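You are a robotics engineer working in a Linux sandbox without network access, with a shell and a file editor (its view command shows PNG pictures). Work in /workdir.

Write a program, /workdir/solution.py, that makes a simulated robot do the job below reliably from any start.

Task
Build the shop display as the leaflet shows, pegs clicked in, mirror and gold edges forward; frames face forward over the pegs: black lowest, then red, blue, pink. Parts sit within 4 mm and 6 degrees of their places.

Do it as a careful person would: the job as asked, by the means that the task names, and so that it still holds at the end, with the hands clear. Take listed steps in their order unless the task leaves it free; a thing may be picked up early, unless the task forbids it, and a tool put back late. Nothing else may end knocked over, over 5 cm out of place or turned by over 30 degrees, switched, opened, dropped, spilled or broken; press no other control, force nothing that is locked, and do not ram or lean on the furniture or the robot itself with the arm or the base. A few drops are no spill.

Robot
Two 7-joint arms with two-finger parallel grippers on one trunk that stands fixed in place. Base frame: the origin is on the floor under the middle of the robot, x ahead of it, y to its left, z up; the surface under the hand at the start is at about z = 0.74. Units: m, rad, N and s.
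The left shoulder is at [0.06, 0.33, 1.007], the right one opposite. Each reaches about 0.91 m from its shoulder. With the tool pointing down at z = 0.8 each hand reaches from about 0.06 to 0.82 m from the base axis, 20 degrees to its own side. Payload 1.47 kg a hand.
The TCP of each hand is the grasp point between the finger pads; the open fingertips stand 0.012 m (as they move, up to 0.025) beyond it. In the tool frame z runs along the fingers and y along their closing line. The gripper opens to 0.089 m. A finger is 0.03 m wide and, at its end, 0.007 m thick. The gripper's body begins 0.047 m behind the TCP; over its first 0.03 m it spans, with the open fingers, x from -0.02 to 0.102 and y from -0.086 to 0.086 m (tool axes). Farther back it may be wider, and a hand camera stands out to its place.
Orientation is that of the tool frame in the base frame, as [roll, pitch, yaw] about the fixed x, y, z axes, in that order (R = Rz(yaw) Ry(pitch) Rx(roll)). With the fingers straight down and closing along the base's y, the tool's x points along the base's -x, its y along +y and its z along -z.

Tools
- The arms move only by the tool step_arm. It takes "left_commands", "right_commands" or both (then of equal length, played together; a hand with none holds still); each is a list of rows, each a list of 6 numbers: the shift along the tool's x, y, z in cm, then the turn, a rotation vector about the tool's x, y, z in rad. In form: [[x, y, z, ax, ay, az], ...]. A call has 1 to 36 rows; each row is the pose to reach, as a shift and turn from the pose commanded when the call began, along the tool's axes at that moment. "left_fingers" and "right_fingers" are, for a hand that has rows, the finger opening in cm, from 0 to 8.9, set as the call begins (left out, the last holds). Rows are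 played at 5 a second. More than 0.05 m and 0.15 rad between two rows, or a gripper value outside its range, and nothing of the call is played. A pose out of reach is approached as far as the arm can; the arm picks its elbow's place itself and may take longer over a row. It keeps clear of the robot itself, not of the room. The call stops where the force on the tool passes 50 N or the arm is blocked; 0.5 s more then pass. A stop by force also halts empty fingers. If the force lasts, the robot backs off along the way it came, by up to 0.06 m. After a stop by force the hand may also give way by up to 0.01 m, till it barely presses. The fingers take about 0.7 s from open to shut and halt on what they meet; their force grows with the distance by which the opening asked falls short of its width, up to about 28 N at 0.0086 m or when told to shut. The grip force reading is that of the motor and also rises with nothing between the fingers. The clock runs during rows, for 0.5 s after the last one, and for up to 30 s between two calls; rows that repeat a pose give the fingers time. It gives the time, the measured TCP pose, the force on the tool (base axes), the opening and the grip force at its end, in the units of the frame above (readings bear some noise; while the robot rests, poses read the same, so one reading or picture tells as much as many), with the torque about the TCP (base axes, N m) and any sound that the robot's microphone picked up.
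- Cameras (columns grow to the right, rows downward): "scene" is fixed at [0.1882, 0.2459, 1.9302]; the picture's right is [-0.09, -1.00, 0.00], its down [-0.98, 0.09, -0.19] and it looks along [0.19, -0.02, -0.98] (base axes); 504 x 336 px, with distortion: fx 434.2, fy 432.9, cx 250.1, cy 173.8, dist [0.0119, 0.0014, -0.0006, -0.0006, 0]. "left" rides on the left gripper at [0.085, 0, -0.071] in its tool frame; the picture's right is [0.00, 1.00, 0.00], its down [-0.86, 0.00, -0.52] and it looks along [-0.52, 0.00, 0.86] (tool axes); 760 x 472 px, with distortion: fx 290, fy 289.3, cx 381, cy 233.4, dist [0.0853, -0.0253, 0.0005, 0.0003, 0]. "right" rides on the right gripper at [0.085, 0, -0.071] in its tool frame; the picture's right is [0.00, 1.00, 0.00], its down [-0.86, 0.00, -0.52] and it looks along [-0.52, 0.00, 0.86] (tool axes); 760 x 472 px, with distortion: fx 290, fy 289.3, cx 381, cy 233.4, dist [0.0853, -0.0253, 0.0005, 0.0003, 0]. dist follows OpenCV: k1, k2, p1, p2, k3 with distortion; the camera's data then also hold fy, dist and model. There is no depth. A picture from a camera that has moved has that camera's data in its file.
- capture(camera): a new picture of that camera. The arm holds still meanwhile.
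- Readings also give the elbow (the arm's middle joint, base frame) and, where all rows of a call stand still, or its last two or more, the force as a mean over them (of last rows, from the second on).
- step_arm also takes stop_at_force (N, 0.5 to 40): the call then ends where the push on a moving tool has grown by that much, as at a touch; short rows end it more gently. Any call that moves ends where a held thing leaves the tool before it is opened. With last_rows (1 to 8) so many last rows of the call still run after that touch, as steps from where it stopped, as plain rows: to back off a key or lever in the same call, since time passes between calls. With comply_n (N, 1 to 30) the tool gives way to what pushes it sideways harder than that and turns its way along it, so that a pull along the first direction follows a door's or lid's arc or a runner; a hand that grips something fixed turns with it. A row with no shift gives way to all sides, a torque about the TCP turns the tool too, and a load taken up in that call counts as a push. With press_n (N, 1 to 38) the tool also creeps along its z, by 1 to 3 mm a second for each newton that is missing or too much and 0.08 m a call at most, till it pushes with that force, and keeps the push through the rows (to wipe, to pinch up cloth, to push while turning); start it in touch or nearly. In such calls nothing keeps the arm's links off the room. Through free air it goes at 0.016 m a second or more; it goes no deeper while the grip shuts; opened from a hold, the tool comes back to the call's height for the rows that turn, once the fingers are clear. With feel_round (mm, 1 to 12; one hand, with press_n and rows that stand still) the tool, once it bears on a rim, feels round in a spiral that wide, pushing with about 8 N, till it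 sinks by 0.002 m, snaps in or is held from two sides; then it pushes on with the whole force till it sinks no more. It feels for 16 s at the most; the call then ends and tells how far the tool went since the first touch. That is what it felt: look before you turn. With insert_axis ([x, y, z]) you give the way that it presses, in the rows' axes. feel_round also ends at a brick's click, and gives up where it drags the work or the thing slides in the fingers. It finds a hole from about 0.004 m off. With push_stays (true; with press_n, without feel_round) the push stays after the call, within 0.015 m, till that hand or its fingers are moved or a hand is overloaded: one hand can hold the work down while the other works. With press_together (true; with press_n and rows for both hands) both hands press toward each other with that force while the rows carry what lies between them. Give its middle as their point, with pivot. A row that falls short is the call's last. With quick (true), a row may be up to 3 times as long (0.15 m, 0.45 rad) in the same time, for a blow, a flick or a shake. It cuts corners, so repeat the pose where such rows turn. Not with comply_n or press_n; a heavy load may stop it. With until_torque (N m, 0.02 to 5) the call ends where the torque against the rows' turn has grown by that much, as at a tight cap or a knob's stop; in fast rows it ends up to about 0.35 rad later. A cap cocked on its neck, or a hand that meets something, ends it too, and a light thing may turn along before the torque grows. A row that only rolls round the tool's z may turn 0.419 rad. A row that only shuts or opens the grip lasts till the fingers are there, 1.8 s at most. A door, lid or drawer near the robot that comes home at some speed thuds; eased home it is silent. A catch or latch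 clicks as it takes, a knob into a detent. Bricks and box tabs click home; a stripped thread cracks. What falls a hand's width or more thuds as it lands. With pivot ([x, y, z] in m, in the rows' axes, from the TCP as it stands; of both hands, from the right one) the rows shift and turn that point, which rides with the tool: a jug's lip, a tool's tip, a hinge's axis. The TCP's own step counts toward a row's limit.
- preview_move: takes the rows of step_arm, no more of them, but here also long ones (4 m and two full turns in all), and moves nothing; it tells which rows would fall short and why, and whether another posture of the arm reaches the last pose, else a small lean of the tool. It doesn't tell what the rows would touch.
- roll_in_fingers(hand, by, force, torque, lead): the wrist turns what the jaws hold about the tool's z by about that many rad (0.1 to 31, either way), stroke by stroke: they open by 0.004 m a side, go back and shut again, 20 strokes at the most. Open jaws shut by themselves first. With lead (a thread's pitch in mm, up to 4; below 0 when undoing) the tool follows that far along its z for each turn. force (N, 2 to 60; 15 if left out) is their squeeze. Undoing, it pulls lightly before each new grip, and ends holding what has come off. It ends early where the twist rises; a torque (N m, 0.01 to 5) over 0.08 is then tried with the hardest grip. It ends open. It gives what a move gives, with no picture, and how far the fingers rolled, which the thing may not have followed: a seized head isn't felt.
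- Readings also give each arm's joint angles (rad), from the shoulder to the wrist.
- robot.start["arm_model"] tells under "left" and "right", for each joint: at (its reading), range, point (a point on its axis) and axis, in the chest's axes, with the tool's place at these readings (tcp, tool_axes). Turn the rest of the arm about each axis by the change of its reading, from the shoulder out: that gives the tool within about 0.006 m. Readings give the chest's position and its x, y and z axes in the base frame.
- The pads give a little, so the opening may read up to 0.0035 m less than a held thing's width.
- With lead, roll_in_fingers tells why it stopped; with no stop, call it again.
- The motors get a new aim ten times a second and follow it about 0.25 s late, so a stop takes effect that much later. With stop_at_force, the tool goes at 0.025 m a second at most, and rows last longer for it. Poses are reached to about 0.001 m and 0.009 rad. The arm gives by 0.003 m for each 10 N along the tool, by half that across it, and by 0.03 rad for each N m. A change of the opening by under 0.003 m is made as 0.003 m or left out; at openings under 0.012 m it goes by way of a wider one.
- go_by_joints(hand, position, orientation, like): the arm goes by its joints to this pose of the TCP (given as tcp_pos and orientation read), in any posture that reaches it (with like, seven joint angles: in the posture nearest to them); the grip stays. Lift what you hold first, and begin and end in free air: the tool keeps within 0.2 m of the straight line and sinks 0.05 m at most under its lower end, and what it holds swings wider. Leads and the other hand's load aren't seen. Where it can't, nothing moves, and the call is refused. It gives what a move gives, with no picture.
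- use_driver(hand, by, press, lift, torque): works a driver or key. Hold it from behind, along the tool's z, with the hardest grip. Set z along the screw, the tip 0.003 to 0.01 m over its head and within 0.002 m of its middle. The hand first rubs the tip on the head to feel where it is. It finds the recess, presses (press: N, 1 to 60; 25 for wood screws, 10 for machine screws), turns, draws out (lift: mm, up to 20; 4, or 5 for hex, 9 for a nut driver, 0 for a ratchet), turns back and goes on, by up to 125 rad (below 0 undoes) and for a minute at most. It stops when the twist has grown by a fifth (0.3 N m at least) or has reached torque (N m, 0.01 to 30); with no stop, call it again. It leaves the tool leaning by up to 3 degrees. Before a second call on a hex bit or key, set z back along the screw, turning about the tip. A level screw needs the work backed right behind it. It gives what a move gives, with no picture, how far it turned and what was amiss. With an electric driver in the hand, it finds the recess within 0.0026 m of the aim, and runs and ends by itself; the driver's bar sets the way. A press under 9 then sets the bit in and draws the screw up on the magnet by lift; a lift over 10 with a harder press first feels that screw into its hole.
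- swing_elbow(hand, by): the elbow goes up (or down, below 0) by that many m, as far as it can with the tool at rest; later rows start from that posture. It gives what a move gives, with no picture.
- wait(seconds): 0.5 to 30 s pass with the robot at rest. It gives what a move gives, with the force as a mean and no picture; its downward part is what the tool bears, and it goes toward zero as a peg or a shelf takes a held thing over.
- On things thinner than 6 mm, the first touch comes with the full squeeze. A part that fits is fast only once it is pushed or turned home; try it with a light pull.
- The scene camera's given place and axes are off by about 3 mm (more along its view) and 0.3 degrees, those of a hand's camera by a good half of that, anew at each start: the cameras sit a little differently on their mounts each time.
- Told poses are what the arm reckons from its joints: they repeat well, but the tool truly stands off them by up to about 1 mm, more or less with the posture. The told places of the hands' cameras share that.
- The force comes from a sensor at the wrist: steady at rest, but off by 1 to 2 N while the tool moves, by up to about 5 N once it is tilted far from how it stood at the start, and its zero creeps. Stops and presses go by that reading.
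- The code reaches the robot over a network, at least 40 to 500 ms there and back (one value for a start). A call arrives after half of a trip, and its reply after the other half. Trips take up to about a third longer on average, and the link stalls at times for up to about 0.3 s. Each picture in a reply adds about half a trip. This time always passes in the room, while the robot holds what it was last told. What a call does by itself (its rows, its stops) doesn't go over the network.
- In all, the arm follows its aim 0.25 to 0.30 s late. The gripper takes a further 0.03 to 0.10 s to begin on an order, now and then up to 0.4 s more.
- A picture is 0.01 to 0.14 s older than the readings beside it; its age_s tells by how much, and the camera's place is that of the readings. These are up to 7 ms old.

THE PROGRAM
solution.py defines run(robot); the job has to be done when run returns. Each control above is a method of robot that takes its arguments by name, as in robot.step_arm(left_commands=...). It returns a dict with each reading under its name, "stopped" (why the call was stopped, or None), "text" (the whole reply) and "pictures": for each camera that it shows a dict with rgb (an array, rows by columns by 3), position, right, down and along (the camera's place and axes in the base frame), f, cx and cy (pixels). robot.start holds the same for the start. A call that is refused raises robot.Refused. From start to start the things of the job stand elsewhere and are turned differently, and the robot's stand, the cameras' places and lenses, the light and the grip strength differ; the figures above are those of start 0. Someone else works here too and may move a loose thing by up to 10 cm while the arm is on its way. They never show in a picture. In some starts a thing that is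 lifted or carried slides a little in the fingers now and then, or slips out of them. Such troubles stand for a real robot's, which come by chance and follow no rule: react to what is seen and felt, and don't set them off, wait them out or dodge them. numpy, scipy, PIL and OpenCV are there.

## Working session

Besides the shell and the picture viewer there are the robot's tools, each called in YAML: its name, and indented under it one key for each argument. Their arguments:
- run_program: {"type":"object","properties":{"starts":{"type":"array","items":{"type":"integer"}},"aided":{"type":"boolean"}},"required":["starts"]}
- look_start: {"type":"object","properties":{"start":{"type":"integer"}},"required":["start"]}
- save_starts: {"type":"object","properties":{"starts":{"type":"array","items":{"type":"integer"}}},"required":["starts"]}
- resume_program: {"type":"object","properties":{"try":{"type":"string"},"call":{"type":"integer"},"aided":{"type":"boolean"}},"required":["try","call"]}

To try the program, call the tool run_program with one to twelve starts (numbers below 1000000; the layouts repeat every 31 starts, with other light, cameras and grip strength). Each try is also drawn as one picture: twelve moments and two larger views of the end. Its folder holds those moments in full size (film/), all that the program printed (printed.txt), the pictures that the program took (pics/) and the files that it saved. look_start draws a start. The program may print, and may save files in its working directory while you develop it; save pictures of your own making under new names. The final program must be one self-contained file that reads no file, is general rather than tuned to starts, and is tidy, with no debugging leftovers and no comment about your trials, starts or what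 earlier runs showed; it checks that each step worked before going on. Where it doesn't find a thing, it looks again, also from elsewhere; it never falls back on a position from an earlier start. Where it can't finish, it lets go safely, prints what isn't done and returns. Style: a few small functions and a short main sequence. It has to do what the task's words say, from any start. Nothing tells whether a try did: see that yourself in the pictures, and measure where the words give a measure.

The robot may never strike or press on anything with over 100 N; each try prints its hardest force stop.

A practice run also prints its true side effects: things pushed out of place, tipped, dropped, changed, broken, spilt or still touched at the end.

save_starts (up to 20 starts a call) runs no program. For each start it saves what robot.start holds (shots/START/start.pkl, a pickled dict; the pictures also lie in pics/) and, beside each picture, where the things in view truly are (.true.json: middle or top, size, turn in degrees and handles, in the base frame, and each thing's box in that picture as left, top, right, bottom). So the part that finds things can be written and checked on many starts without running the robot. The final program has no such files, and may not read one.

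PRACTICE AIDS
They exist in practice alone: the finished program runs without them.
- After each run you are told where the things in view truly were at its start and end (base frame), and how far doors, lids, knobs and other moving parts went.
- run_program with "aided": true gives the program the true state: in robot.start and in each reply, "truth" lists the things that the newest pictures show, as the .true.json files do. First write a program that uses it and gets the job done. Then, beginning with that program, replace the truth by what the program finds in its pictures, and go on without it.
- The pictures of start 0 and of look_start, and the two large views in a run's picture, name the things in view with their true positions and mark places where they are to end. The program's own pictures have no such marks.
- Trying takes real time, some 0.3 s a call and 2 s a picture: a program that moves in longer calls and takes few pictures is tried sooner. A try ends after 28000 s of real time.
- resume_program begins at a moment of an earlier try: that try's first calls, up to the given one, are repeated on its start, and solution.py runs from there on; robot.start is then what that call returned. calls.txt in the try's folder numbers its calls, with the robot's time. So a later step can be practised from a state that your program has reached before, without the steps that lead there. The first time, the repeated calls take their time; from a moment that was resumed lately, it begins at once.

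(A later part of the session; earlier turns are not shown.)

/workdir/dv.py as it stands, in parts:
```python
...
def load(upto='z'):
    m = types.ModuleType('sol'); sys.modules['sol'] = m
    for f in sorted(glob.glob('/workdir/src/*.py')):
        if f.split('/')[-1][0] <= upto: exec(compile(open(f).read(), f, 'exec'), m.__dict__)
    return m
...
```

```bash
cd /workdir && cat src/h_run.py src/b_vision.py
```

```text
# ---------------------------------------------------------------- the job

def empty_hands(bench):
    """Puts down whatever a hand still holds: where it came from, on a clear spot, or else just as it is held."""
    for arm in (arm for arm in bench.arms if arm.held):
        thing, grasp, around = arm.held, np.zeros(1, GRASP), bench.boxes(arm.held)
        grasp['tool'], grasp['leaving'] = inverse(arm.grip), moved(swept_hand(arm.width, arm.width + RELEASE), inverse(arm.grip))
        for spots in (thing.origin[None], *(free_spots(bench, thing, rest, around, 200) for rest in (thing.kind.resting[0], lowered(thing)))):
            for _, spot, _ in cheapest(hold_costs([arm], spots, grasp, False, around), 3) if arm.held and len(spots) else ():
                with contextlib.suppress(Trouble):
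                    if arm.held:
                        put_down(bench, arm, spots[spot])


def attempt(step, bench, *arguments):
    """Runs a step. If it goes wrong, tells so and frees the hands."""
    try:
        step(bench, *arguments)
    except Trouble as trouble:
        print(trouble)
        empty_hands(bench)


def find_lost(bench, kind=None):
    """Seeks the plinth and the parts that have gone out of sight; a second time only those of the kind that is needed."""
    for thing in [bench.plinth, *bench.loose()]:
        if thing.lost and (thing is bench.plinth or not thing.missing or bench.loose(kind)[0] is thing):
            attempt(seek, bench, thing)


def outlook(bench, thing):
    """The seat that a part will go to, the site of the display by then, and what will stand round the part."""
    seat = next(seat for seat in bench.seats if seat.kind is thing.kind and not seat.thing)
    site = bench.plinth.pose if bench.site is None else bench.site
    used = {each.kind for each in bench.seats[:bench.seats.index(seat)]} - {seat.kind}
    gone = [each.thing for each in bench.built()] + [each for each in bench.loose() if each.kind in used]
    return seat, site, joined([bench.boxes(thing, *gone), display_before(bench, seat, site)])


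def set_aside(bench, thing, keep_out):
    """Moves a part to a spot from where it can go to its seat later."""
    seat, site, later = outlook(bench, thing)
    plan = plan_aside(bench, thing, pick_costs(bench, thing, bench.boxes(thing)), Seating(bench, seat, site, later), joined([later, keep_out]))
    if not plan.first:
        raise Trouble(f'there is no way to put the {thing.kind.name} aside')
    pick(bench, thing, plan.first)
    put_down(bench, plan.first.arm, plan.spot)


def unblock(bench, thing):
    """Puts aside a neighbour that keeps the hands from a part."""
    for other in sorted(bench.loose(), key=lambda other: length(other.centre() - thing.centre()))[1:5]:
        if np.isfinite(pick_costs(bench, thing, bench.boxes(thing, other))).any():
            return set_aside(bench, other, moved(box('grey', 70, 70, 70), pose(thing.centre())))
    raise Trouble(f'the hands can not get at the {thing.kind.name}')


def make_room(bench):
    """Puts aside the parts that the display would run into on the way to its site, or would shut in as it grows."""
    way = joined([] if bench.site is None else [swept_plinth(bench, bench.site)])
    for thing in bench.loose():
        if not thing.lost and thing.kind.shape not in (PANEL, MIRROR):
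            later = pick_costs(bench, thing, outlook(bench, thing)[2]).min()
            now = pick_costs(bench, thing, bench.boxes(thing)).min() if later > 4 else later
            if math.isinf(now) and math.isinf(later):
                attempt(unblock, bench, thing)
            elif later > now + 4 or clearance(thing.boxes()[None], way)[0] < 0.012:
                attempt(set_aside, bench, thing, way)


def prepare(bench):
    """Makes room for the display and, once its side panels stand, draws it nearer if it is too far away."""
    for _ in range(5):
        find_lost(bench)
        bench.site, before = choose_site(bench), [thing.pose for thing in bench.things]
        make_room(bench)
        if all(thing.pose is was and not (thing.lost and not thing.missing) for thing, was in zip(bench.things, before)):
            if bench.site is None or not bench.seats[2].thing:
                return
            attempt(draw_display, bench)
    bench.site = None


def bring(bench, seat):
    """Takes a part to its seat, or a step nearer to it."""
    things = [thing for thing in bench.loose(seat.kind) if not thing.lost]
    if not things:
        return
    seating = Seating(bench, seat, bench.plinth.pose, bench.boxes(*things))
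    plans = ((thing, best_plan(bench, thing, seating)) for thing in sorted(things, key=lambda thing: not thing.fallen))
    thing, plan = next(((thing, plan) for thing, plan in plans if plan.first), (things[0], None))
    if plan is None:
        return unblock(bench, thing)
    pick(bench, thing, plan.first)
    if plan.spot is not None:
        return put_down(bench, plan.first.arm, plan.spot)
    if plan.second:
        hand_over(bench, plan)
    hold = plan.second or plan.first
    clicks = hold.arm.clicks
    shun(bench, seat, hold)
    insert(bench, hold.arm, seat, plan.twin)
    if thing.kind.shape is PEG and (hold.arm.clicks > clicks or click_in(hold.arm, place(thing.pose, 21 * MM * Z))):
        return bench.enter(seat, thing)
    confirm(bench, seat, thing, [bench.look(hold.arm)])
    seat.clicked = thing.kind.shape is not PEG


def fill(bench, seat):
    """Gets a part of the right kind into a seat, in as many goes as that takes."""
    for _ in range(12):
        if not seat.thing and not any(arm.held for arm in bench.arms):
            find_lost(bench, seat.kind)
            attempt(bring, bench, seat)
    if not seat.thing:
        raise Trouble(f'no {seat.kind.name} could be put in its place')


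def inspect(bench):
    """Looks the display over, and puts right those of its free parts that have been upset."""
    free = [seat for seat in bench.seats if not any(seat in other.on for other in bench.seats)]
    views = look_round(bench, place(bench.plinth.pose, np.array([seat.at[:3, 3] for seat in free])), 0.3, 3)
    for seat in free:
        attempt(confirm, bench, seat, seat.thing, views)
    for seat in free:
        fill(bench, seat)


def build(bench):
    survey(bench, overview(bench))
    for seat in bench.seats[1:]:
        if seat in bench.seats[1:4:2]:
            prepare(bench)
        fill(bench, seat)
    inspect(bench)


def run(robot):
    cv2.setNumThreads(1)
    bench = Bench(robot)
    attempt(build, bench)
    for arm in bench.arms:
        attempt(Bench.park, bench, arm)
    missing = [seat.kind.name for seat in bench.seats if not (seat.thing and seat.clicked)]
    print('not done: ' + ', '.join(missing) if missing else 'the display is built')


# ---------------------------------------------------------------- seeing

ANY = (-9, -9, 369, 369)
PAINTS = {  # Ranges of hue (degrees), saturation and brightness: from, wholly from, wholly to, to.
    'table': [((125, 140, 158, 167), (0.15, 0.27, 0.6, 0.7), (0.15, 0.25, 2, 2))],
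    'teal': [((161, 170, 190, 198), (0.2, 0.33, 2, 2), (0.06, 0.14, 2, 2)),
             ((152, 160, 190, 198), (0.56, 0.68, 2, 2), (0.06, 0.14, 2, 2))],
    'navy': [((180, 200, 242, 255), (0.1, 0.2, 2, 2), (0.02, 0.08, 0.68, 0.8))],
    'blue': [((175, 212, 245, 258), (0.28, 0.45, 2, 2), (0.12, 0.22, 2, 2))],
    'red': [((-16, -8, 12, 26), (0.25, 0.52, 2, 2), (0.15, 0.28, 2, 2))],
    'pink': [((-40, -25, 8, 25), (0.06, 0.17, 0.42, 0.55), (0.36, 0.52, 2, 2))],
    'gold': [((36, 42, 65, 95), (0.28, 0.45, 2, 2), (0.14, 0.26, 2, 2)),
             ((28, 36, 105, 122), (0.5, 0.62, 2, 2), (0.05, 0.1, 0.33, 0.45))],
    'wood': [((18, 25, 41, 48), (0.2, 0.3, 0.8, 2), (0.12, 0.3, 2, 2))],
    'card': [((18, 25, 56, 66), (0.25, 0.36, 2, 2), (0.12, 0.24, 2, 2))],
    'purple': [((250, 265, 300, 315), (0.25, 0.4, 2, 2), (0.06, 0.14, 2, 2))],
    'white': [(ANY, (-1, -1, 0.17, 0.27), (0.5, 0.72, 2, 2))],
    'grey': [(ANY, (-1, -1, 0.16, 0.28), (-1, -1, 0.7, 0.85))],
    'black': [(ANY, (-1, -1, 0.36, 0.52), (-1, -1, 0.17, 0.42))],
    'shade': [(ANY, (-1, -1, 2, 2), (-1, -1, 0.35, 0.7))],
    'glass': [(ANY, (-1, -1, 2, 2), (-1, -1, 0.5, 0.7))]}


class View:
    """A picture freed of its distortion, with the pose of its camera and the robot's boxes at that time."""

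    def __init__(self, picture, camera, robot_boxes, gain):
        self.camera, self.robot_boxes, self.gain, self.known = camera, robot_boxes, gain, {}
        self.focal, self.middle = np.array([picture['f'], picture['fy']]), np.array([picture['cx'], picture['cy']]) - 0.5
        self.lens = np.r_[np.c_[np.diag(self.focal), self.middle], [Z]]
        whole = np.dstack([picture['rgb'], np.full(picture['rgb'].shape[:2], 255)]).astype(np.uint8)
        flat = cv2.undistort(whole, self.lens, np.array(picture['dist'], float))
        self.rgb, self.valid = cv2.GaussianBlur(flat[..., :3], (0, 0), 0.5), (flat[..., 3] == 255).astype(np.uint8)
        self.hsv = cv2.cvtColor(self.rgb, cv2.COLOR_RGB2HSV_FULL)

    def project(self, points):
        local = (points - self.camera[:3, 3]) @ self.camera[:3, :3]
        return local[..., :2] / np.maximum(local[..., 2:], 0.005) * self.focal + self.middle, local[..., 2]

    def rays(self, pixels):
        return np.c_[(pixels - self.middle) / self.focal, np.ones(len(pixels))] @ self.camera[:3, :3].T

    def likeness(self, paint):
        """How much each pixel looks like this paint, from 0 to 255."""
        if paint not in self.known:
            level, ramp, layers = np.arange(256) / 256, (0, 255, 255, 0), []
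            for hue, saturation, brightness in PAINTS[paint]:
                table = np.dstack([np.interp((level * 360 - hue[0]) % 360 + hue[0] + 1e-6, hue, ramp),
                                   np.interp(level, saturation, ramp), np.interp(level * self.gain, brightness, ramp)])
                h, s, v = cv2.split(cv2.LUT(self.hsv, table.astype(np.uint8)))
                layers.append(np.minimum(np.minimum(h, s), v))
            self.known[paint] = np.max(layers, 0) * self.valid
        return self.known[paint]

    def cover(self, boxes):
        mask = np.zeros_like(self.valid)
        for pixels, depth in zip(*self.project(corners(boxes))):
            if depth.max() > 0.005:
                cv2.fillConvexPoly(mask, cv2.convexHull(np.rint(pixels).astype(np.int32)), 1)
        return grown(mask, 2)

    def evidence(self, paints, others):
        """Likeness to each paint, without the pixels that the robot and other things account for."""
        told = np.maximum(self.cover(self.robot_boxes) * 255, grown(255 - grown(255 - self.likeness('black'), 9), 9) * ('black' in paints))
        for paint in set(others['paint']):
            told = np.maximum(told, self.cover(others[others['paint'] == paint]) * self.likeness(paint))
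        return np.array([cv2.subtract(self.likeness(paint), grown(told, 1)) for paint in paints])


def grown(image, pixels):
    return cv2.dilate(image, np.ones((2 * pixels + 1,) * 2, np.uint8))


def sample(image, pixels):
    return cv2.remap(image, pixels.astype('f4'), None, cv2.INTER_LINEAR) if len(pixels) else np.zeros(pixels.shape[:2])


@dataclass
class Play:
    """How far a thing may be off: within a plane (shift, turn) and out of it (lift, tilt)."""
    shift: float
    turn: float
    lift: float = 1 * MM
    tilt: float = 0.004
    normal: np.ndarray = field(default_factory=Z.copy)

    def spread(self):
        along, zero = np.outer(self.normal, self.normal), np.zeros((3, 3))
        across = np.eye(3) - along
        return np.block([[self.shift * across + self.lift * along, zero], [zero, self.turn * along + self.tilt * across]])


def nudged(poses, pivot, steps):
    centre = place(poses, pivot)
    return pose(centre + steps[..., :3], steps[..., 3:]) @ pose(-centre) @ poses


class Search:
    """Finds poses that put a shape's paints inside its edges, and not outside them."""

    def __init__(self, shape, views, others):
        edges = shape.edges[shape.edges['paint'] != 'glass'][:200]
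        paints, self.paint = np.unique(edges['paint'], return_inverse=True)
        self.shape, self.views = shape, views
        self.points = np.stack([edges['at'] + edges['in'], edges['at'] + edges['out'] * max(2.5 * MM, shape.size / 40)], 1)
        self.sharp = [view.evidence(paints, others) for view in views]
        self.soft = [np.array([cv2.blur(layer, (5, 5)) for layer in layers]) for layers in self.sharp]

    def score(self, poses, images, count):
        points = self.points[:count].reshape(-1, 3)
        points, total = np.c_[points, np.ones(len(points))].T.astype('f4'), 0
        weights = np.tile(np.float32([1, -0.7]), points.shape[1] // 2)
        for view, layers in zip(self.views, images):
            rows = (view.lens @ inverse(view.camera)[:3] @ poses).astype('f4').swapaxes(0, 1)
            u, v, depth = rows @ points
            depth = np.maximum(depth, 0.005)
            v = np.clip(v / depth, 0, layers.shape[1] - 1) + np.repeat(self.paint[:count], 2).astype('f4') * layers.shape[1]
            total = total + cv2.remap(np.concatenate(layers), u / depth, v, cv2.INTER_NEAREST) @ weights
        return total

    def guesses(self, resting, inside):
        """Poses like the resting ones, turned anyhow, with a point of the shape on a pixel of its paint."""
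        main, count = np.bincount(self.paint).argmax(), 24000 // len(self.views)
        found = [resting[:1]]
        for view, layers in zip(self.views, self.sharp):
            pixels = np.argwhere(layers[main] > 100)[:, ::-1]
            if len(pixels):
                poses = pose(turn=np.outer(RANDOM.uniform(0, 2 * math.pi, count), Z)) @ RANDOM.choice(resting, count)
                own = place(poses, RANDOM.choice(self.points[self.paint == main, :1], count))[:, 0]
                rays, eye = view.rays(RANDOM.choice(pixels, count)), view.camera[:3, 3]
                poses[:, :3, 3] += eye + rays * ((own[:, 2] - eye[2]) / np.minimum(rays[:, 2], -0.01))[:, None] - own
                found.append(poses[inside(place(poses, self.shape.centre))])
        return np.concatenate(found)

    def distinct(self, poses, scores, count):
        """The best poses, leaving out those that are nearly the same as a better one."""
        marks, left, picked = place(poses, self.points[:12, 0]), np.argsort(-scores), []
        while len(left) and len(picked) < count:
            picked.append(left[0])
            left = left[length(marks[left] - marks[left[0]]).max(1) > max(5 * MM, self.shape.size / 25)]
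        return poses[picked]

    def climb(self, poses, play, keep):
        """The best poses reached from these by ever smaller random steps, best first."""
        poses = poses[np.argsort(-self.score(poses, self.soft, 24))[:2500]]
        poses = self.distinct(poses, self.score(poses, self.soft, 80), keep)
        for stage in range(10):
            steps = RANDOM.normal(size=(len(poses), 24 + 4 * stage, 6)) @ play.spread() * 0.72 ** stage
            steps *= RANDOM.random(steps.shape[:2])[..., None] * (np.arange(steps.shape[1]) > 0)[:, None]
            tries = nudged(poses[:, None], self.shape.centre, steps)
            scores = self.score(tries.reshape(-1, 4, 4), self.soft if stage < 6 else self.sharp, 80 + 13 * stage)
            scores = scores.reshape(len(poses), -1)
            poses = self.distinct(tries[np.arange(len(poses)), scores.argmax(1)], scores.max(1), max(3, len(poses) * 0.72))
        return poses


class Outline:
    """The edges of a shape that show in a view, and what lies on their two sides."""

    def __init__(self, view, shape, where, others):
        edges = shape.edges[:800]
        pixels, depth = view.project(place(where, edges['at']))
        along, out = (view.project(place(where, edges['at'] + 1e-4 * edges[way]))[0] - pixels for way in ('along', 'out'))
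        normals = unit(along[:, ::-1] * (1, -1))
        normals *= np.where((normals * out).sum(1) < 0, -1, 1)[:, None]
        keep = (depth > 0.03) & (length(along) * depth > 0.006)
        keep &= sample(view.valid, pixels[:, None] + normals[:, None] * [[-4], [4]]).min(1) > 0
        others = joined([others, view.robot_boxes])
        spots = view.project(corners(others))[0]
        near = (spots.max(1) > pixels.min(0) - 2).all(1) & (spots.min(1) < pixels.max(0) + 2).all(1)
        boxes, eye = joined([moved(shape.boxes, where), others[near]]), view.camera[:3, 3]
        keep[keep] = cast(eye, view.rays(pixels[keep]), boxes)[0] > depth[keep] - 0.8 * MM
        pixels, normals, depth = pixels[keep], normals[keep], depth[keep]
        paint, own, upness, hidden = [], [], [], False
        for side in (-1.2, 1.2):
            far, which, normal = cast(eye, view.rays(pixels + side * normals), boxes)
            paint.append(np.where(np.isinf(far), 'table', boxes['paint'][which]))
            own.append(np.isfinite(far) & (which < len(shape.boxes)))
            upness.append(np.where(np.isinf(far), 1, normal[:, 2]))
            hidden = hidden | (~own[-1] & (far < depth - 2 * MM))
        same, step = paint[0] == paint[1], upness[0] - upness[1]
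        shows = own[0] & ~hidden & (~same | (np.abs(step) > 0.6))
        self.view, self.at, self.normals = view, edges['at'][keep][shows], normals[shows]
        self.inner, self.outer = paint[0][shows], np.where(own[1], paint[1], '')[shows]
        self.crease = (same * np.sign(step))[shows, None]

    def measure(self, where, reach):
        """For each edge point: the pixel where the edge is seen, and how clearly."""
        view, offsets = self.view, np.arange(-2 * reach - 3, 2 * reach + 4) / 2
        pixels = view.project(place(where, self.at))[0]
        lines = pixels[:, None] + self.normals[:, None] * offsets[:, None]
        colours = sample(view.rgb, lines).astype(float)
        slope = length(colours[:, 4:-2] - colours[:, 2:-4])
        darkens = np.sign(colours[:, :-6].sum(2) - colours[:, 6:].sum(2))
        fits = np.zeros_like(slope)
        for paint in set(self.inner) | set(self.outer) - {''}:
            like = sample(view.likeness(paint), lines) / 255
            before, after = like[:, :-6], like[:, 6:]
            inner = np.where(self.crease, (darkens == self.crease) * np.minimum(before, after) * 0.6, before - after)
            fits = np.maximum(fits, (self.inner == paint)[:, None] * inner)
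            fits = np.maximum(fits, (self.outer == paint)[:, None] * (self.crease == 0) * (after - before))
        offsets = offsets[3:-3]
        best = (np.sqrt(slope) * fits * np.exp(-(offsets / reach) ** 2)).argmax(1)
        centre, each = offsets[best], np.arange(len(best))
        for _ in range(3):
            weights = slope ** 2 * np.exp(-(offsets - centre[:, None]) ** 2 / 1.5) + 1e-9
            centre = weights @ offsets / weights.sum(1)
        clear = np.minimum(1, 2.5 * fits[each, best]) * np.clip(slope[each, best] / 6 - 0.5, 0, 1)
        return pixels + self.normals * centre[:, None], clear

    def errors(self, where, seen, pivot):
        """How far the seen edges are from the shape's, and how that changes with a small step of the shape."""
        view, points = self.view, place(where, self.at)
        pixels, depth = view.project(points)
        by_shift = np.c_[self.normals * view.focal, -(self.normals * (pixels - view.middle)).sum(1)] / depth[:, None]
        by_shift = by_shift @ view.camera[:3, :3].T
        return ((seen - pixels) * self.normals).sum(1), np.c_[by_shift, np.cross(points - place(where, pivot), by_shift)]


@dataclass
class Fit:
    pose: np.ndarray
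    matched: float = 0.0
    expected: int = 0

    @property
    def share(self):
        return self.matched / (self.expected + 4)

    @property
    def worth(self):
        return self.share * self.matched


def fit(shape, views, others, start, play, guess=None, pivot=None):
    """Lays the shape's edges on those in the views, keeping within the play about the guess.

    Blur moves all edges in or out a little. That swell is found along with the pose, lest it be taken for distance.
    """
    where, guess, swell = start, start if guess is None else guess, 0
    pivot, stiffness = shape.centre if pivot is None else pivot, block_diag(inverse(play.spread() @ play.spread()), 1 / 0.4 ** 2)
    for stage, reach in enumerate((7, 4, 3, 3)):
        if stage % 2 == 0:
            outlines = [o for o in (Outline(view, shape, where, others) for view in views) if len(o.at) > 3]
        if not outlines:
            return Fit(start)
        seen, clear = zip(*(o.measure(where, reach) for o in outlines))
        clear = np.concatenate(clear)
        for scale in np.geomspace(reach * 0.7, reach * 0.3, 4):
            errors, slopes = map(np.concatenate, zip(*(o.errors(where, s, pivot) for o, s in zip(outlines, seen))))
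            errors, slopes = errors - swell, np.c_[slopes, np.ones(len(slopes))]
            weights = clear / (1 + (errors / scale) ** 2) ** 2
            weights *= 1.5 * min(1, 60 / (weights.sum() + 1e-9))
            off = np.r_[place(where, pivot) - place(guess, pivot), turn_of(where @ inverse(guess)), swell]
            step = np.linalg.solve(slopes.T * weights @ slopes + stiffness, slopes.T @ (weights * errors) - stiffness @ off)
            where, swell = nudged(where, pivot, step[:6]), np.clip(swell + step[6], -1, 1)
    return Fit(where, (clear * np.exp(-(errors / 1.5) ** 2)).sum(), len(clear))


def calibrated(mount, views, opening):
    """The camera's true pose on its hand, from where the open fingers show in views taken in the tool frame."""
    shape, play = Shape(fingers(opening)), Play(1.8 * MM, 0.002, 1.8 * MM, 0.002)
    found = Fit(np.eye(4))
    for _ in range(2):
        found = fit(shape, views, gripper(opening)[4:10], found.pose, play, np.eye(4), mount[:3, 3])
    return inverse(found.pose) @ mount if found.share > 0.5 else mount


def best_fit(shape, views, others, starts, play):
    return max((fit(shape, views, others, start, play) for start in starts), key=lambda found: found.worth)


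def turned_round(shape, where):
    """The pose that is most easily taken for this one."""
    return where @ turn_about(shape.centre, math.pi * (X if shape is PEG else Z))


def refit(shape, views, others, starts, play, roam):
    """The fit at the first of these poses, unless one within the roaming play of any of them is clearly better."""
    near = fit(shape, views, others, starts[0], play)
    steps = RANDOM.normal(size=(300, len(starts), 6)) @ roam.spread()
    poses = Search(shape, views, others).climb(nudged(np.array(starts), shape.centre, steps).reshape(-1, 4, 4), roam, 12)
    far = best_fit(shape, views, others, poses[:2], play)
    return far if far.worth > 1.15 * near.worth + 0.5 else near


def find(shape, views, others, resting, play, inside):
    """Looks for a shape wherever its centre is inside, in poses like the resting ones."""
    search = Search(shape, views, others)
    poses = search.climb(search.guesses(resting, inside), replace(play, shift=shape.size / 4, turn=0.6), 48)
    return best_fit(shape, views, others, [*poses[:3], turned_round(shape, poses[0])], play)


def bench_outline(views):
    """The corners of the green top, from where the views show it."""
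    xs, ys = np.meshgrid(np.arange(0.1, 1.2, 0.005), np.arange(-0.7, 1.1, 0.005))
    cells = np.dstack([xs, ys, np.full_like(xs, TABLE)])
    green = np.any([sample(view.likeness('table') * (view.hsv[..., 1] > 80), view.project(cells)[0]) > 128 for view in views], 0)
    pieces = cv2.connectedComponents(cv2.erode(green.astype(np.uint8), np.ones((3, 3), np.uint8)))[1]
    largest = np.bincount(pieces[pieces > 0]).argmax()
    return cv2.convexHull(cells[pieces == largest][:, :2].astype('f4'))[:, 0]


def within(outline, points):
    """How far the points lie inside a convex outline."""
    inward = unit((np.roll(outline, -1, 0) - outline)[:, ::-1] * (-1, 1))
    return (points[..., :2] @ inward.T - (outline * inward).sum(1)).min(-1)
```

```bash
cd /workdir && cat dev/build.sh dev/trace.py dev/wrap.txt dev/both.sh dev/dry.py sub.py; nproc; free -g
```

```text
#!/bin/bash
# build.sh [limit]  -> dev build ; build.sh final -> final build
cd /workdir
if [ "$1" = final ]; then cat src/*.py > solution.py; else
{ cat src/*.py; echo; echo "_LIMIT = ${1:-2500}"; echo "_WRAP = '$(cat dev/wrap.txt)'"; cat dev/trace.py; } > solution.py; fi
python -m py_compile solution.py && wc -l solution.py


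# ================================================================ DEV TRACE (not part of the final program)
import pickle, time, traceback
_T = dict(call=0, clock=0.0, depth=0, truth=[], vis=0, cpu=time.process_time())
_LOG, _EV = open('log.txt', 'w', buffering=1), open('events.pkl', 'wb')
def _f(v, k=1000, d=1): return '(' + ' '.join(f'{x * k:.{d}f}' for x in np.ravel(v)) + ')'
def _log(s): _LOG.write(f"{_T['clock']:6.0f} #{_T['call']:<4d}" + ' ' * _T['depth'] + s + '\n')
_NAMES = {'plinth': 'plinth', 'side panel': 'side panel', 'shelf': 'shelf', 'peg': 'peg', 'mirror': 'mirror panel', 'header': 'header', 'name plate': 'name plate'}
def _truth(thing):
    key = 'frame' if 'frame' in thing.kind.name else _NAMES.get(thing.kind.name)
    c = [t for t in _T['truth'] if key and key in t.get('name', '') and 'centre' in t]
    if not c or thing.pose is None: return ''
    mine = place(thing.pose, np.array([0, 2.5, 23.3]) * MM) if key == 'frame' else thing.centre()
    t = min(c, key=lambda t: length(mine - t['centre']))
    return f" | est-true {_f(mine - t['centre'])} yaw {t.get('yaw')} tilt {t.get('tilt')}"
def _where(T):
    return f"{_f(T[:3, 3], d=0)} yaw {math.degrees(math.atan2(T[1, 0], T[0, 0])):.1f} tilt {math.degrees(math.acos(np.clip(T[2, 2], -1, 1))):.1f}"
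def _show(a):
    if isinstance(a, Thing): return a.kind.name + '@' + ('?' if a.pose is None else _f(a.centre(), d=0))
    if isinstance(a, Seat): return f'seat {a.kind.name} {_f(a.at[:3, 3], d=0)}'
    if isinstance(a, Arm): return a.side
    if isinstance(a, Kind): return a.name
    if isinstance(a, Hold): return f"{a.arm.side} grasp at{_f(a.grasp['at'], d=0)} z{_f(a.grasp['entry'][:3, 2], 1, 2)} x{_f(a.grasp['entry'][:3, 0], 1, 2)} w{a.grasp['width'] * 1000:.0f}" + ' lean' * bool(np.abs(a.grasp['entry'] - a.grasp['tool']).max() > 1e-6)
    if isinstance(a, Plan): return f'plan {a.cost:.1f} ' + ' > '.join(_show(h) for h in (a.first, a.second) if h) + ('' if a.spot is None else ' spot ' + _where(a.spot))
    if isinstance(a, np.ndarray) and a.shape == (4, 4): return _where(a)
    if isinstance(a, (float, int, bool, np.bool_)): return f'{a:.3g}'
    return ''
def _state(bench): return [(t.kind.name, t.pose, t.lost, t.fallen, next((k for k, s in enumerate(bench.seats) if s.thing is t), None)) for t in bench.things]
def _wrap(name, owner=None):
    f = getattr(owner, name) if owner else globals()[name]
    def g(*a, **k):
        _log(name + ' ' + ' '.join(filter(None, map(_show, a)))); _T['depth'] += 1; t0 = time.process_time()
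        if name in ('bring', 'prepare', 'seek', 'inspect'):
            b = a[0]; pickle.dump(dict(kind='state', name=name, call=_T['call'], things=_state(b), outline=b.outline, arms=[(x.aim, x.joints, x.width, x.mount, x.gain) for x in b.arms]), _EV)
        try:
            r = f(*a, **k)
            extra = ''
            if name == 'track': extra = _where(a[1].pose) + _truth(a[1])
            if name == 'track_held': extra = _where(a[1].held.pose) + _truth(a[1].held)
            if name == 'sits_right': extra = _where(a[2].pose) + _truth(a[2])
            if name == 'survey':
                for t in a[0].things: _log(f'  {t.kind.name} {_where(t.pose)} {"LOST" * bool(t.lost)}')
            if name in ('best_plan', 'choose_site', 'plan_aside'): extra = f'cpu {time.process_time() - t0:.1f}'
            if _show(r) or extra: _log('= ' + _show(r) + ' ' + extra)
            return r
        except Trouble as e:
            if not getattr(e, 'told', 0): _log('TROUBLE ' + str(e)); e.told = 1
            raise
        finally: _T['depth'] -= 1
    setattr(owner, name, g) if owner else globals().__setitem__(name, g)
for _n in _WRAP.split():
    if _n in globals(): _wrap(_n)
_wrap('straighten', Arm); _wrap('move', Bench); _wrap('feel_round', Arm); _wrap('bear', Arm); _wrap('park', Bench)
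_misfit = misfit
def misfit(thing, where):
    r = _misfit(thing, where); k = offset(thing.pose, where @ thing.kind.twins, thing.kind.shape.centre)[1].argmin(); d = inverse(where) @ thing.pose @ inverse(thing.kind.twins[k])
    _log(f'misfit {r:.2f} {_f(place(d, thing.kind.shape.centre) - thing.kind.shape.centre)} {_f(turn_of(d), 57.3)}'); return r
_vinit = View.__init__
def _view(self, picture, *a): _vinit(self, picture, *a); self.file = picture.get('file')
View.__init__ = _view
_shape_of, _SHAPES = shape_of, {}
def shape_of(*seats):
    r = _shape_of(*seats); _SHAPES[id(r)] = [next(k for k, s in enumerate(leaflet_seats()) if s.kind is seat.kind and np.allclose(s.at, seat.at)) for seat in seats]; return r
def _names(shape): return _SHAPES.get(id(shape)) or next((k.name for k in KINDS.values() if k.shape is shape), '')
def _vision(name):
    f = globals()[name]
    def g(shape, views, others, *a, **k):
        _T['vis'] += 1; t0 = time.process_time()
        try: r = f(shape, views, others, *a, **k)
        finally: _T['vis'] -= 1
        if not _T['vis']:
            s = a[0] if name == 'fit' else a[0][0]
            _log(f'{name} share {r.share:.2f} of {r.expected}' + ('' if name == 'find' else f' moved {_f(place(r.pose, shape.centre) - place(s, shape.centre))} {_f(turn_of(r.pose @ inverse(s)), 57.3)}') + f' cpu {time.process_time() - t0:.1f}')
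            pickle.dump(dict(kind=name, call=_T['call'], names=_names(shape), boxes=shape.boxes, views=[(v.file, v.camera, v.robot_boxes, v.gain) for v in views], others=others,
                             args=[vars(x) if isinstance(x, Play) else None if callable(x) else x for x in a], result=vars(r), truth=_T['truth']), _EV); _EV.flush()
        return r
    globals()[name] = g
for _n in ('fit', 'refit', 'find'): _vision(_n)
class _Enough(BaseException): pass
class _Skip(Exception): pass
_fill, _attempt = fill, attempt
def attempt(step, bench, *a):
    if _T.get('seat', 0) >= 3 and step is bring: raise _Skip
    if _T.get('all', 0) >= 9: raise _Enough
    def counted(*a):
        try: step(*a)
        except Trouble as e:
            if not any(w in str(e) for w in ('not where it was', 'slipped', 'no room')): _T['seat'] = _T.get('seat', 0) + 1; _T['all'] = _T.get('all', 0) + 1
            raise
    _attempt(counted, bench, *a)
def fill(bench, seat):
    _T['seat'] = 0
    if all(s.thing or s.kind.shape is PEG for s in seat.on) and not (seat.kind.shape is PEG and _T.get('nopeg')):
        try: _fill(bench, seat)
        except (Trouble, _Skip) as e: print('GAVE UP', seat.kind.name); _log('GAVE UP ' + seat.kind.name); _T['nopeg'] = _T.get('nopeg') or seat.kind.shape is PEG
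    _T['seat'] = 0
_inspect = inspect
def inspect(bench):
    if all(s.thing for s in bench.seats): _inspect(bench)
class _Robot:
    def __init__(self, robot): self._r = robot
    def __getattr__(self, name):
        f = getattr(self._r, name)
        if name in ('start', 'Refused'): return f
        def g(**k):
            if _T['clock'] > _LIMIT: raise _Enough
            r = f(**k); _T['call'] += 1; _T['clock'] = r.get('clock', _T['clock'])
            if name == 'capture':
                r['pictures'][k['camera']]['file'] = f"{_T['call']:03d}_{k['camera']}"; _T['truth'] = r.get('truth') or []; _log('picture ' + k['camera'])
            else:
                s = k.get('hand') or ('left' if 'left_commands' in k else 'right')
                opt = ' '.join(f'{a.split("_")[-1] if "fing" in a else a}={np.round(b, 1)}' for a, b in k.items() if 'commands' not in a and a not in ('insert_axis', 'hand', 'position', 'orientation', 'like'))
                heard = ' '.join(l for l in r['text'].split('\n') if "reach" in l or l.split(":")[0] not in r or l.startswith('stopped') and r['stopped'])
                _log(f"{name[:4]} {s[0]} n={len(k.get(s + '_commands', ()))} {opt} -> {_f(r[s + '_tcp_pos'])} F{_f(r[s + '_force'], 1)}{' M' + _f(r[s + '_moment'], 1, 2) if r['stopped'] else ''}{' SNAP' * ('snap' in r['text'])} w{r[s + '_gripper_width'] * 1000:.1f} {heard[:230]}" + (' q' + _f(r[s + '_joint angles'], 1, 2) if len(k.get(s + '_commands', ())) > 6 and 'stop_at_force' not in k else ''))
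            return r
        return g
_run = run
def run(robot):
    try: _run(_Robot(robot))
    except _Enough: print('time limit')
    except Exception: _log(traceback.format_exc()); print(traceback.format_exc()[-400:])
    print(f"clock {_T['clock']:.0f} calls {_T['call']} cpu {time.process_time() - _T['cpu']:.0f}")
overview survey track track_held seek look_at best_plan choose_site close_on let_go take_hold take_over reach_in hand_over put_down seat_pose insert work_in click_in sits_right confirm draw_display empty_hands set_aside unblock make_room prepare bring inspect
#!/bin/bash
# both.sh script starts...
s=$1; shift; a=(); b=(); k=0
for x in "$@"; do if ((k++%2)); then b+=($x); else a+=($x); fi; done
export OMP_NUM_THREADS=1
python $s ${a[@]} > /tmp/s0.txt 2>&1 & python $s ${b[@]} > /tmp/s1.txt 2>&1; wait; cat /tmp/s0.txt /tmp/s1.txt
# dry run: exact kinematics, perception that confirms what is believed
import sys; sys.path.insert(0,'/workdir'); sys.path.insert(0,'/workdir/dev')
L=list(map(int,sys.argv[1:])); sys.argv=['x']; from off import *; import traceback
from scipy.spatial.transform import Rotation
class Mock:
    Refused=KeyError
    def __init__(m,B): m.B=B; m.t=0; m.pics=0; m.next_width=None; m.state={a.side:[a.aim.copy(),a.joints.copy(),0.089] for a in B.arms}; m.bear=False
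    def reply(m,text=''):
        r=dict(stopped=None,text=text)
        for s,(T,q,w) in m.state.items(): r.update({s+'_tcp_pos':T[:3,3],s+'_orientation':Rotation.from_matrix(T[:3,:3]).as_euler('xyz'),s+'_joint angles':q,s+'_gripper_width':w,s+'_force':np.zeros(3),s+'_moment':np.zeros(3)})
        return r
    def go_by_joints(m,hand,position,orientation,like): m.state[hand][1]=np.array(like); m.t+=3; LOG.append('go'); return m.reply()
    def step_arm(m,**k):
        text=''
        for a in m.B.arms:
            rows=k.get(a.side+'_commands')
            if rows is None: continue
            st=m.state[a.side]; rows=np.array(rows); P=st[0]@S.pose(rows[:,:3]/100,rows[:,3:]); assert len(rows)<=36
            d,an=S.offset(np.r_[st[0][None],P[:-1]],P); assert d.max()<0.0501 and an.max()<0.1501,(d.max(),an.max())
            Q=a.chain.track(st[1],P); bad=((Q<a.chain.low-0.15-[0,0,0,.4,0,0,.07])|(Q>a.chain.high+0.15+np.eye(7)[6]*.07)).any(1)|(S.offset(a.chain.forward(Q)[0],P)[0]>0.003)
            n=bad.argmax() if bad.any() else len(P)
            if bad.any(): text='out of reach'; LOG.append('REACH'+str(Q[n].round(2))+f'{n}/{len(P)} {S.offset(a.chain.forward(Q)[0],P)[0][n]*1000:.0f}mm '+'>'.join(f.name for f in traceback.extract_stack()[-7:-2]))
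            if n: st[0],st[1]=P[n-1],Q[n-1]
            m.t+=n*0.2+0.8
            f=k.get(a.side+'_fingers')
            if f is not None: st[2]=f/100 if f>0 else m.next_width if m.next_width else st[2] if a.held else 0
        return m.reply(text)
def bear(arm,force,rounds=4): arm.robot.t+=1.6; arm.clicks+=force>15
S.Arm.bear=bear
LOG=[]
rt=S.Arm.route
def route(arm,goal,obs):
    r=rt(arm,goal,obs)
    if r is None: LOG.append('noroute')
    return r
S.Arm.route=route
def note(name):
    f=getattr(S,name)
    def g(*a):
        t=[x for x in a if isinstance(x,(S.Thing,S.Seat))]; LOG.append(dict(set_aside='ASIDE:',unblock='UNBLOCK:',draw_display='DRAW',put_down='put',hand_over='H',insert='',seek='SEEK:')[name]+(t[0].kind.name[:3] if t else ''))
        if name=='draw_display': B=a[0]; LOG[-1]+=str(((B.site-B.plinth.pose)[:2,3]*1000).round())+f'{np.degrees(S.turn_of(B.site@S.inverse(B.plinth.pose))[2]):.0f}'
        return f(*a)
    setattr(S,name,g)
for n in 'set_aside unblock draw_display put_down hand_over insert'.split(): note(n)
co=S.close_on
def close_on(arm,thing,grasp):
    arm.robot.next_width=grasp['width']
    try: co(arm,thing,grasp)
    finally: arm.robot.next_width=None
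S.close_on=close_on
def look(B,arm): arm.robot.pics+=1; return types.SimpleNamespace(camera=arm.pose@arm.mount)
S.Bench.look=look; S.overview=lambda B:[]; S.survey=lambda B,v:None
S.refit=lambda shape,views,others,starts,play,roam:S.Fit(starts[0],90,100); S.fit=lambda shape,views,others,start,play,**k:S.Fit(start,90,100)
def seek(B,t):
    sp=S.free_spots(B,t,t.kind.resting[0],B.boxes(t),50); t.pose=sp[np.argmin(sp[:,0,3]+abs(sp[:,1,3]))]; t.lost=False; LOG.append('SEEK:'+t.kind.name[:3])
S.seek=seek; S.print=lambda *a:LOG.append('['+' '.join(map(str,a))+']')
Bench=S.Bench
for s in L:
    S.Bench=Bench; B=scene(s); m=Mock(B); LOG.clear(); t0=time.time()
    for a in B.arms: a.robot=m
    class F:
        park=Bench.park
        def __new__(c,r): return B
    S.Bench=F
    try: S.run(m)
    except Exception: traceback.print_exc()
    print(f'{s:2d}',' '.join(LOG),f'robot {m.t:.0f}s pics {m.pics} cpu {time.time()-t0:.0f}s',flush=True)
def sub(f,a,b):
    f='/workdir/src/'+f if '/' not in f else f
    s=open(f).read(); assert s.count(a)==1,(f,s.count(a),a); open(f,'w').write(s.replace(a,b))
def between(f,a,b,new):
    f='/workdir/src/'+f if '/' not in f else f
    s=open(f).read(); assert s.count(a)==1,(f,s.count(a),a); i=s.index(a); j=s.index(b,i+1) if b else len(s); open(f,'w').write(s[:i]+new+s[j:])
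2
               total        used        free      shared  buff/cache   available
Mem:               3           0           3           0           0           3
Swap:              0           0           0
```

```bash
cd /workdir && cat dev/rp.py dev/off.py dev/lg.py /tmp/raw.sh; ls dev; ls runs | wc -l; df -h . | tail -1
```

```text
# replay helpers for traced runs
import sys; sys.path.insert(0,'/workdir'); sys.path.insert(0,'/workdir/dev')
from dv import *; from geo import loadpic; from mont import mont; import pickle,re,time
S=load('h'); np.set_printoptions(precision=2,suppress=True,linewidth=170)
class Run:
    def __init__(r,name):
        r.dir='/workdir/runs/'+(name if 'start' in name else name.replace('_','_start')); r.ev=[]; f=open(r.dir+'/events.pkl','rb')
        while True:
            try: r.ev.append(pickle.load(f))
            except Exception: break
        mine=[f'{int(m[1]):03d}_{m[2]}' for m in (re.match(r'\s*\d+ #(\d+)\s+picture (\w+)',l) for l in open(r.dir+'/log.txt')) if m]
        files=sorted((p[:-4] for p in glob.glob(r.dir+'/pics/*.png') if not p.split('/')[-1].startswith('000')),key=lambda p:int(p.split('/')[-1].split('_')[0]))
        r.files=dict(zip(mine,files)); r.cache={}
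    def view(r,v):
        key=(v[0],v[1].tobytes())
        if key not in r.cache: r.cache[key]=S.View(loadpic(r.files[v[0]]),*v[1:])
        return r.cache[key]
    def at(r,call,kind=None): return [e for e in r.ev if e['call']==call and e['kind']!='state' and kind in (None,e['kind'])]
    def args(r,e): return shape(e['boxes']),[r.view(v) for v in e['views']],e['others'],*[S.Play(**a) if isinstance(a,dict) else a for a in e['args']]
    def pic(r,call): return [f for k,f in r.files.items() if int(k.split('_')[0])==call][0]+'.png'
    def bench(r,call,name=None):
        e=[e for e in r.ev if e['kind']=='state' and e['call']<=call and name in (None,e['name'])][-1]; s=int(r.dir.split('start')[1])%31
        class R: start=pickle.load(open(f'/workdir/shots/{s}/start.pkl','rb'))
        B=S.Bench(R); B.outline=e['outline']; kinds={**S.KINDS,**{k.name:k for g in S.STOCK for k,_ in g}}
        for n,p,l,f,k in e['things']:
            B.things.append(S.Thing(kinds[n],p,l,f))
            if k is not None: B.seats[k].thing=B.things[-1]
        for a,(aim,q,w,m,g) in zip(B.arms,e['arms']): a.aim=a.pose=aim; a.joints=q; a.width=w; a.mount=m; a.gain=g
        return B
_shapes={}
def shape(boxes):
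    for sh in [k.shape for k in S.KINDS.values()]:
        if sh.boxes.shape==boxes.shape and (sh.boxes['paint']==boxes['paint']).all() and np.abs(sh.boxes['pose']-boxes['pose']).max()<0.002: return sh
    if boxes.tobytes() not in _shapes: _shapes[boxes.tobytes()]=S.Shape(boxes)
    return _shapes[boxes.tobytes()]
def ov(v,items,others=None,sc=2,crop=True,pad=40):
    im=overlay(S,v,items,others,sc)[::-1,::-1]
    if crop:
        px,d=v.project(np.concatenate([S.place(T,sh.corners) for sh,T in items])); px=px[d>0.02]
        if len(px):
            a=np.clip(px.min(0)-pad,0,[700,420]).astype(int)*sc; b=np.maximum(np.clip(px.max(0)+pad,0,[760,472]).astype(int)*sc,a+50); im=im[a[1]:b[1],a[0]:b[0]]
    return im.copy()
def show(r,calls,kinds=('refit','fit','find'),W=620,cols=3,out='view/a.png',pad=30):
    ims,labels=[],[]
    for c in calls:
        c,idx=(c if isinstance(c,tuple) else (c,None))
        for k,e in enumerate(r.at(c)):
            if e['kind'] in kinds and (idx is None or k==idx):
                sh,vs,others,*_=r.args(e)
                for v in vs[:3]:
                    im=ov(v,[(sh,e['result']['pose'])],others,3,True,pad); s=min(W/im.shape[1],W*0.65/im.shape[0])
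                    ims.append(cv2.resize(im,None,fx=s,fy=s,interpolation=cv2.INTER_AREA if s<1 else cv2.INTER_CUBIC)); labels.append(f"{c}.{k} {e['result']['matched']/(e['result']['expected']+4):.2f}")
    mont(ims,min(cols,len(ims)),out,labels=labels)
if __name__=='__main__':
    show(Run(sys.argv[1]),[tuple(map(int,a.split('.'))) if '.' in a else int(a) for a in sys.argv[2:]])
# offline planner test with perfect perception
import sys; sys.path.insert(0,'/workdir')
from dv import *; from truth import things; import time,pickle
S=load('h'); np.set_printoptions(precision=2,suppress=True,linewidth=170)
def scene(s):
    class R: start=pickle.load(open(f'/workdir/shots/{s}/start.pkl','rb'))
    B=S.Bench(R); B.outline,L=pickle.load(open(f'/workdir/view/sv{s}.pkl','rb'))
    B.outline=cv2.convexHull(np.r_[B.outline,B.outline-[0.75,0]*(B.outline[:,:1]>B.outline[:,0].max()-0.05)].astype('f4'))[:,0]
    kinds={**S.KINDS,**{k.name:k for g in S.STOCK for k,_ in g}}
    B.things=[S.Thing(kinds[n],p,l) for n,p,l in L]; B.seats[0].thing=B.things[0]
    TT=[true_pose(S,t) for t in things(s)]
    for t in B.things:
        if t.lost:
            key=[k for k in('header','frame','peg') if k in t.kind.name]
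            for kk,_,T in TT:
                if [kk]==key and min(np.linalg.norm(o.centre()-S.place(T,t.kind.shape.centre)) for o in B.things if not o.lost and key[0] in o.kind.name or o is B.things[0])>0.016:
                    t.pose=S.settled(B,t,T); t.lost=False; break
    for a in B.arms: a.aim=a.pose=a.rest(); a.joints=a.chain.solve(a.aim[None])[0][0]
    return B
def desc(t,p):
    g=p.first.grasp; z=(t.pose@g['entry'])[2,2]
    return f"{p.first.arm.side[0]}{'~' if abs(g['entry']-g['tool']).max()>1e-6 else ''}{np.degrees(np.arccos(np.clip(-z,-1,1))):.0f}"+('A' if p.spot is not None else 'H' if p.second else '')+f":{p.cost:.0f}"
if __name__=='__main__':
  for s in map(int,sys.argv[1:]):
    B=scene(s); line=f'{s:2d}'; t0=time.time()
    for seat in B.seats[1:]:
        C=sorted([t for t in B.loose() if t.kind is seat.kind],key=lambda t:(t.lost,t.pose[0,3])); out=''
        st=S.Seating(B,seat,B.boxes(*C)); t=C[0]
        for k in range(3):
            for t in C:
                p=S.Plan() if t.lost else S.best_plan(B,t,st)
                if p.first: break
            else:
                t=C[0]; free=np.isfinite(S.pick_costs(B,t,S.box('grey',1,1,1))).any()
                out+='?' if t.lost else 'SEAT!' if np.isinf(st.costs).all() else 'PLAN!' if np.isfinite(S.pick_costs(B,t,B.boxes(t))).any() else 'BLOCK!' if free else 'FAR!'; break
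            out+=desc(t,p)+'>'*(p.spot is not None)
            if p.spot is None: break
            t.pose=p.spot; C=[t]
        seat.thing=t; t.lost=False; B.note(B.plinth,B.plinth.pose); line+=f' {seat.kind.name[:2].upper()} {out}'
    print(line,f'{time.time()-t0:.0f}s',flush=True)
import sys,re
# lg.py RUN from to : compact log
run=sys.argv[1]; a=int(sys.argv[2]) if len(sys.argv)>2 else 0; b=int(sys.argv[3]) if len(sys.argv)>3 else 10**9; deep=int(sys.argv[4]) if len(sys.argv)>4 else 99
out=[]
for l in open('/workdir/runs/'+run.replace('_','_start')+'/log.txt'):
    m=re.match(r'\s*(\d+) #(\d+)\s*?( *)(\S.*)',l[:].rstrip())
    if not m: out.append(l.rstrip()); continue
    t,c=int(m[1]),int(m[2]); s=m[4]; depth=len(l[12:])-len(l[12:].lstrip())
    if not a<=c<=b or depth>deep and 'TROUBLE' not in s: continue
    if s.startswith(('picture','seat_pose')): continue
    s=re.sub(r' cpu 0\.\d','',s); s=re.sub(r' q\(.*\)','',s); s=re.sub(r'; the commanded pose.*','',s); s=re.sub(r'stopped in row (\d+) \(\w+ hand\):',r'STOP\1',s)
    s=s.replace('the force on the tool changed by as much as was asked','touch').replace('stop_at_force','saf').replace('refit share ','').replace('(0 0 0) yaw 0.0 tilt 0.0','').replace('est-true','e-t').replace('-0.0','0').replace('0.0 ','0 ')
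    if out and (s.startswith('=') or m[4].startswith('refit') and re.search(r'\btrack',out[-1]) and 'moved' not in out[-1] or m[4].startswith('step') and re.match(r'\S+ +(move|close_on|let_go|feel_down)',out[-1])): out[-1]+=' '+s
    else: out.append(f'{c}'+' '*(1+depth)+s)
print('\n'.join(out))
#!/bin/bash
awk -v a=$2 -v b=$3 '{c=substr($2,2)+0; if(c>=a&&c<=b)print}' /workdir/runs/${1/_/_start}/log.txt | grep -v -E 'picture|seat_pose' | sed -E 's/^ *[0-9]+ #//; s/ +/ /g; s/; the commanded.*q\(/ q(/; s/-0\.0+ /0 /g' | cut -c1-${4:-220}
both.sh
build.sh
dry.py
ev.py
exp17.py
ins.py
kin.py
lg.py
lib0.py
lib1.py
off.py
rp.py
sv.py
t1.py
t2.py
t3.py
t4.py
t5.py
t6.py
t7.py
t8.py
tm.py
topview.py
trace.py
wrap.txt
89
/dev/vda        252G  4.7G   77G   6% /
```

```bash
cd /workdir; python dev/ins.py 021 peg | head -70; grep -h -B1 "robot's body" runs/021_start21/log.txt | cut -c1-260 | head -12
```

```text
== peg
0#210: 2 m0.78 | 0#256: 1 m0.40 | 0#305: 5 2* | 0#357: 4 4 1* | 1#183: 3 m0.83 | 1#243: 1 m0.61 | 1#289: 7 7 4 4 F4 m1.26 | 1#351: 5 4 1* | 3#269: 2 m0.39 | 3#317: 4 5 5 2* | 3#404: 1 m0.13 | 3#450: 1 m0.42 | 4#294: 5 5 2 m0.68 | 4#344: 3 m0.80 | 4#422: 0 m0.45 | 4#465: 2 m0.60 | 5#206: 5 5 5 5 F2 m0.70 | 5#255: 5 5 2 m0.59 | 5#304: 2 m0.75 | 5#366: 4 8 6 4 F4 m1.23 | 8#202: 2 m0.58 | 8#264: 3 1 m0.42 | 8#311: 6 6 3 3 m0.95 | 8#375: 2 m0.58 | 9#187: 1 m0.31 | 9#233: 2 m0.45 | 9#283: 1 m0.28 | 9#342: 0 m0.15 | 13#260: 1* | 13#297: 6 6 3 m0.69 | 13#364: 1* | 17#192: 2* | 17#231: 2 m0.44 | 17#278: 6 5 5 5 F2* | 17#320: -2 m2.28 | 17#338: -2 m1.85 | 17#360: -1 m4.54 | 17#379: -1 m4.44 | 17#398: -1 m4.31 | 17#460: 1 m0.13 | 18#203: 5 5 2 m0.54 | 18#250: 2 m0.60 | 18#297: 2 m0.36 | 18#344: 1 m0.26 | 21#226: 7 7 7 7 F4 m1.39 | 21#241: 6 5 2* | 21#277: 1 m0.37 | 21#343: 1*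 | 21#378: 4 6 4 4 F4 m0.93 | 22#233: 5 5 2 m0.86 | 22#316: -2 m0.83 | 22#445: 10 10 10 10 F10 m3.26 m3.26 | 22#458: 12 12 12 12 F7 m2.19 | 22#478: 2 m0.70
  1042 #542     move left (300 620 1120) yaw 31.7 tilt 180.0
  1045 #543      step l n=30  -> (138.9 68.9 923.6) F(2.2 -2.2 -1.7) w19.0 left hand out of reach, approached as far as the arm can: row 3 (row 3: the arm would meet the robot's body; short by 0.01 m and 0.017 rad) q(0.52 -0.75 1.20 2.58 -0.06 1.23 0.39)
```

```bash
cd /workdir && cat dev/topview.py | head -30; ls view | head -50; python - <<'E'
import pickle
s=pickle.load(open('shots/0/start.pkl','rb'))
print(s['arm_model']['left']['range'])
E
```

```text
import numpy as np, cv2
COL=dict(wood=(90,160,210),navy=(110,50,30),white=(235,235,235),gold=(0,200,255),grey=(150,150,150),teal=(170,170,0),red=(30,30,220),black=(0,0,0),blue=(255,80,0),pink=(200,160,255),purple=(160,40,130),card=(60,130,190),shade=(40,40,40),glass=(90,90,90),table=(0,0,0))
def top(S,B,label='',extra=None,k=520):
    im=np.full((int(0.85*k),int(1.25*k),3),60,np.uint8)
    px=lambda p:np.rint(np.c_[(0.8-p[:,1])*k,(1.02-p[:,0])*k]).astype(np.int32)
    cv2.fillConvexPoly(im,px(B.outline),(120,160,90))
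    for y,in ((0.33,),(-0.33,)): cv2.circle(im,tuple(map(int,px(np.array([[0.06,y]]))[0])),int(0.72*k),(100,130,80),1)
    bx=B.boxes() if extra is None else S.joined([B.boxes(),extra])
    C=S.corners(bx)
    for i in np.argsort(C[...,2].max(1)): cv2.fillConvexPoly(im,cv2.convexHull(px(C[i])),COL[str(bx['paint'][i])])
    cv2.putText(im,str(label),(4,20),0,0.7,(0,255,255),2)
    return im
a.png
b.png
c.png
m1.png
m2.png
m3.png
sv0.pkl
sv1.pkl
sv10.pkl
sv11.pkl
sv12.pkl
sv13.pkl
sv14.pkl
sv15.pkl
sv16.pkl
sv17.pkl
sv18.pkl
sv19.pkl
sv2.pkl
sv20.pkl
sv21.pkl
sv22.pkl
sv23.pkl
sv24.pkl
sv25.pkl
sv26.pkl
sv27.pkl
sv28.pkl
sv29.pkl
sv3.pkl
sv30.pkl
sv4.pkl
sv5.pkl
sv6.pkl
sv7.pkl
sv8.pkl
sv9.pkl
[[-3.05433, 3.05433], [-2.02458, 2.05949], [-3.05433, 3.05433], [-0.05236, 3.15905], [-3.05433, 3.05433], [-1.65806, 3.10669], [-3.05433, 3.05433]]
```

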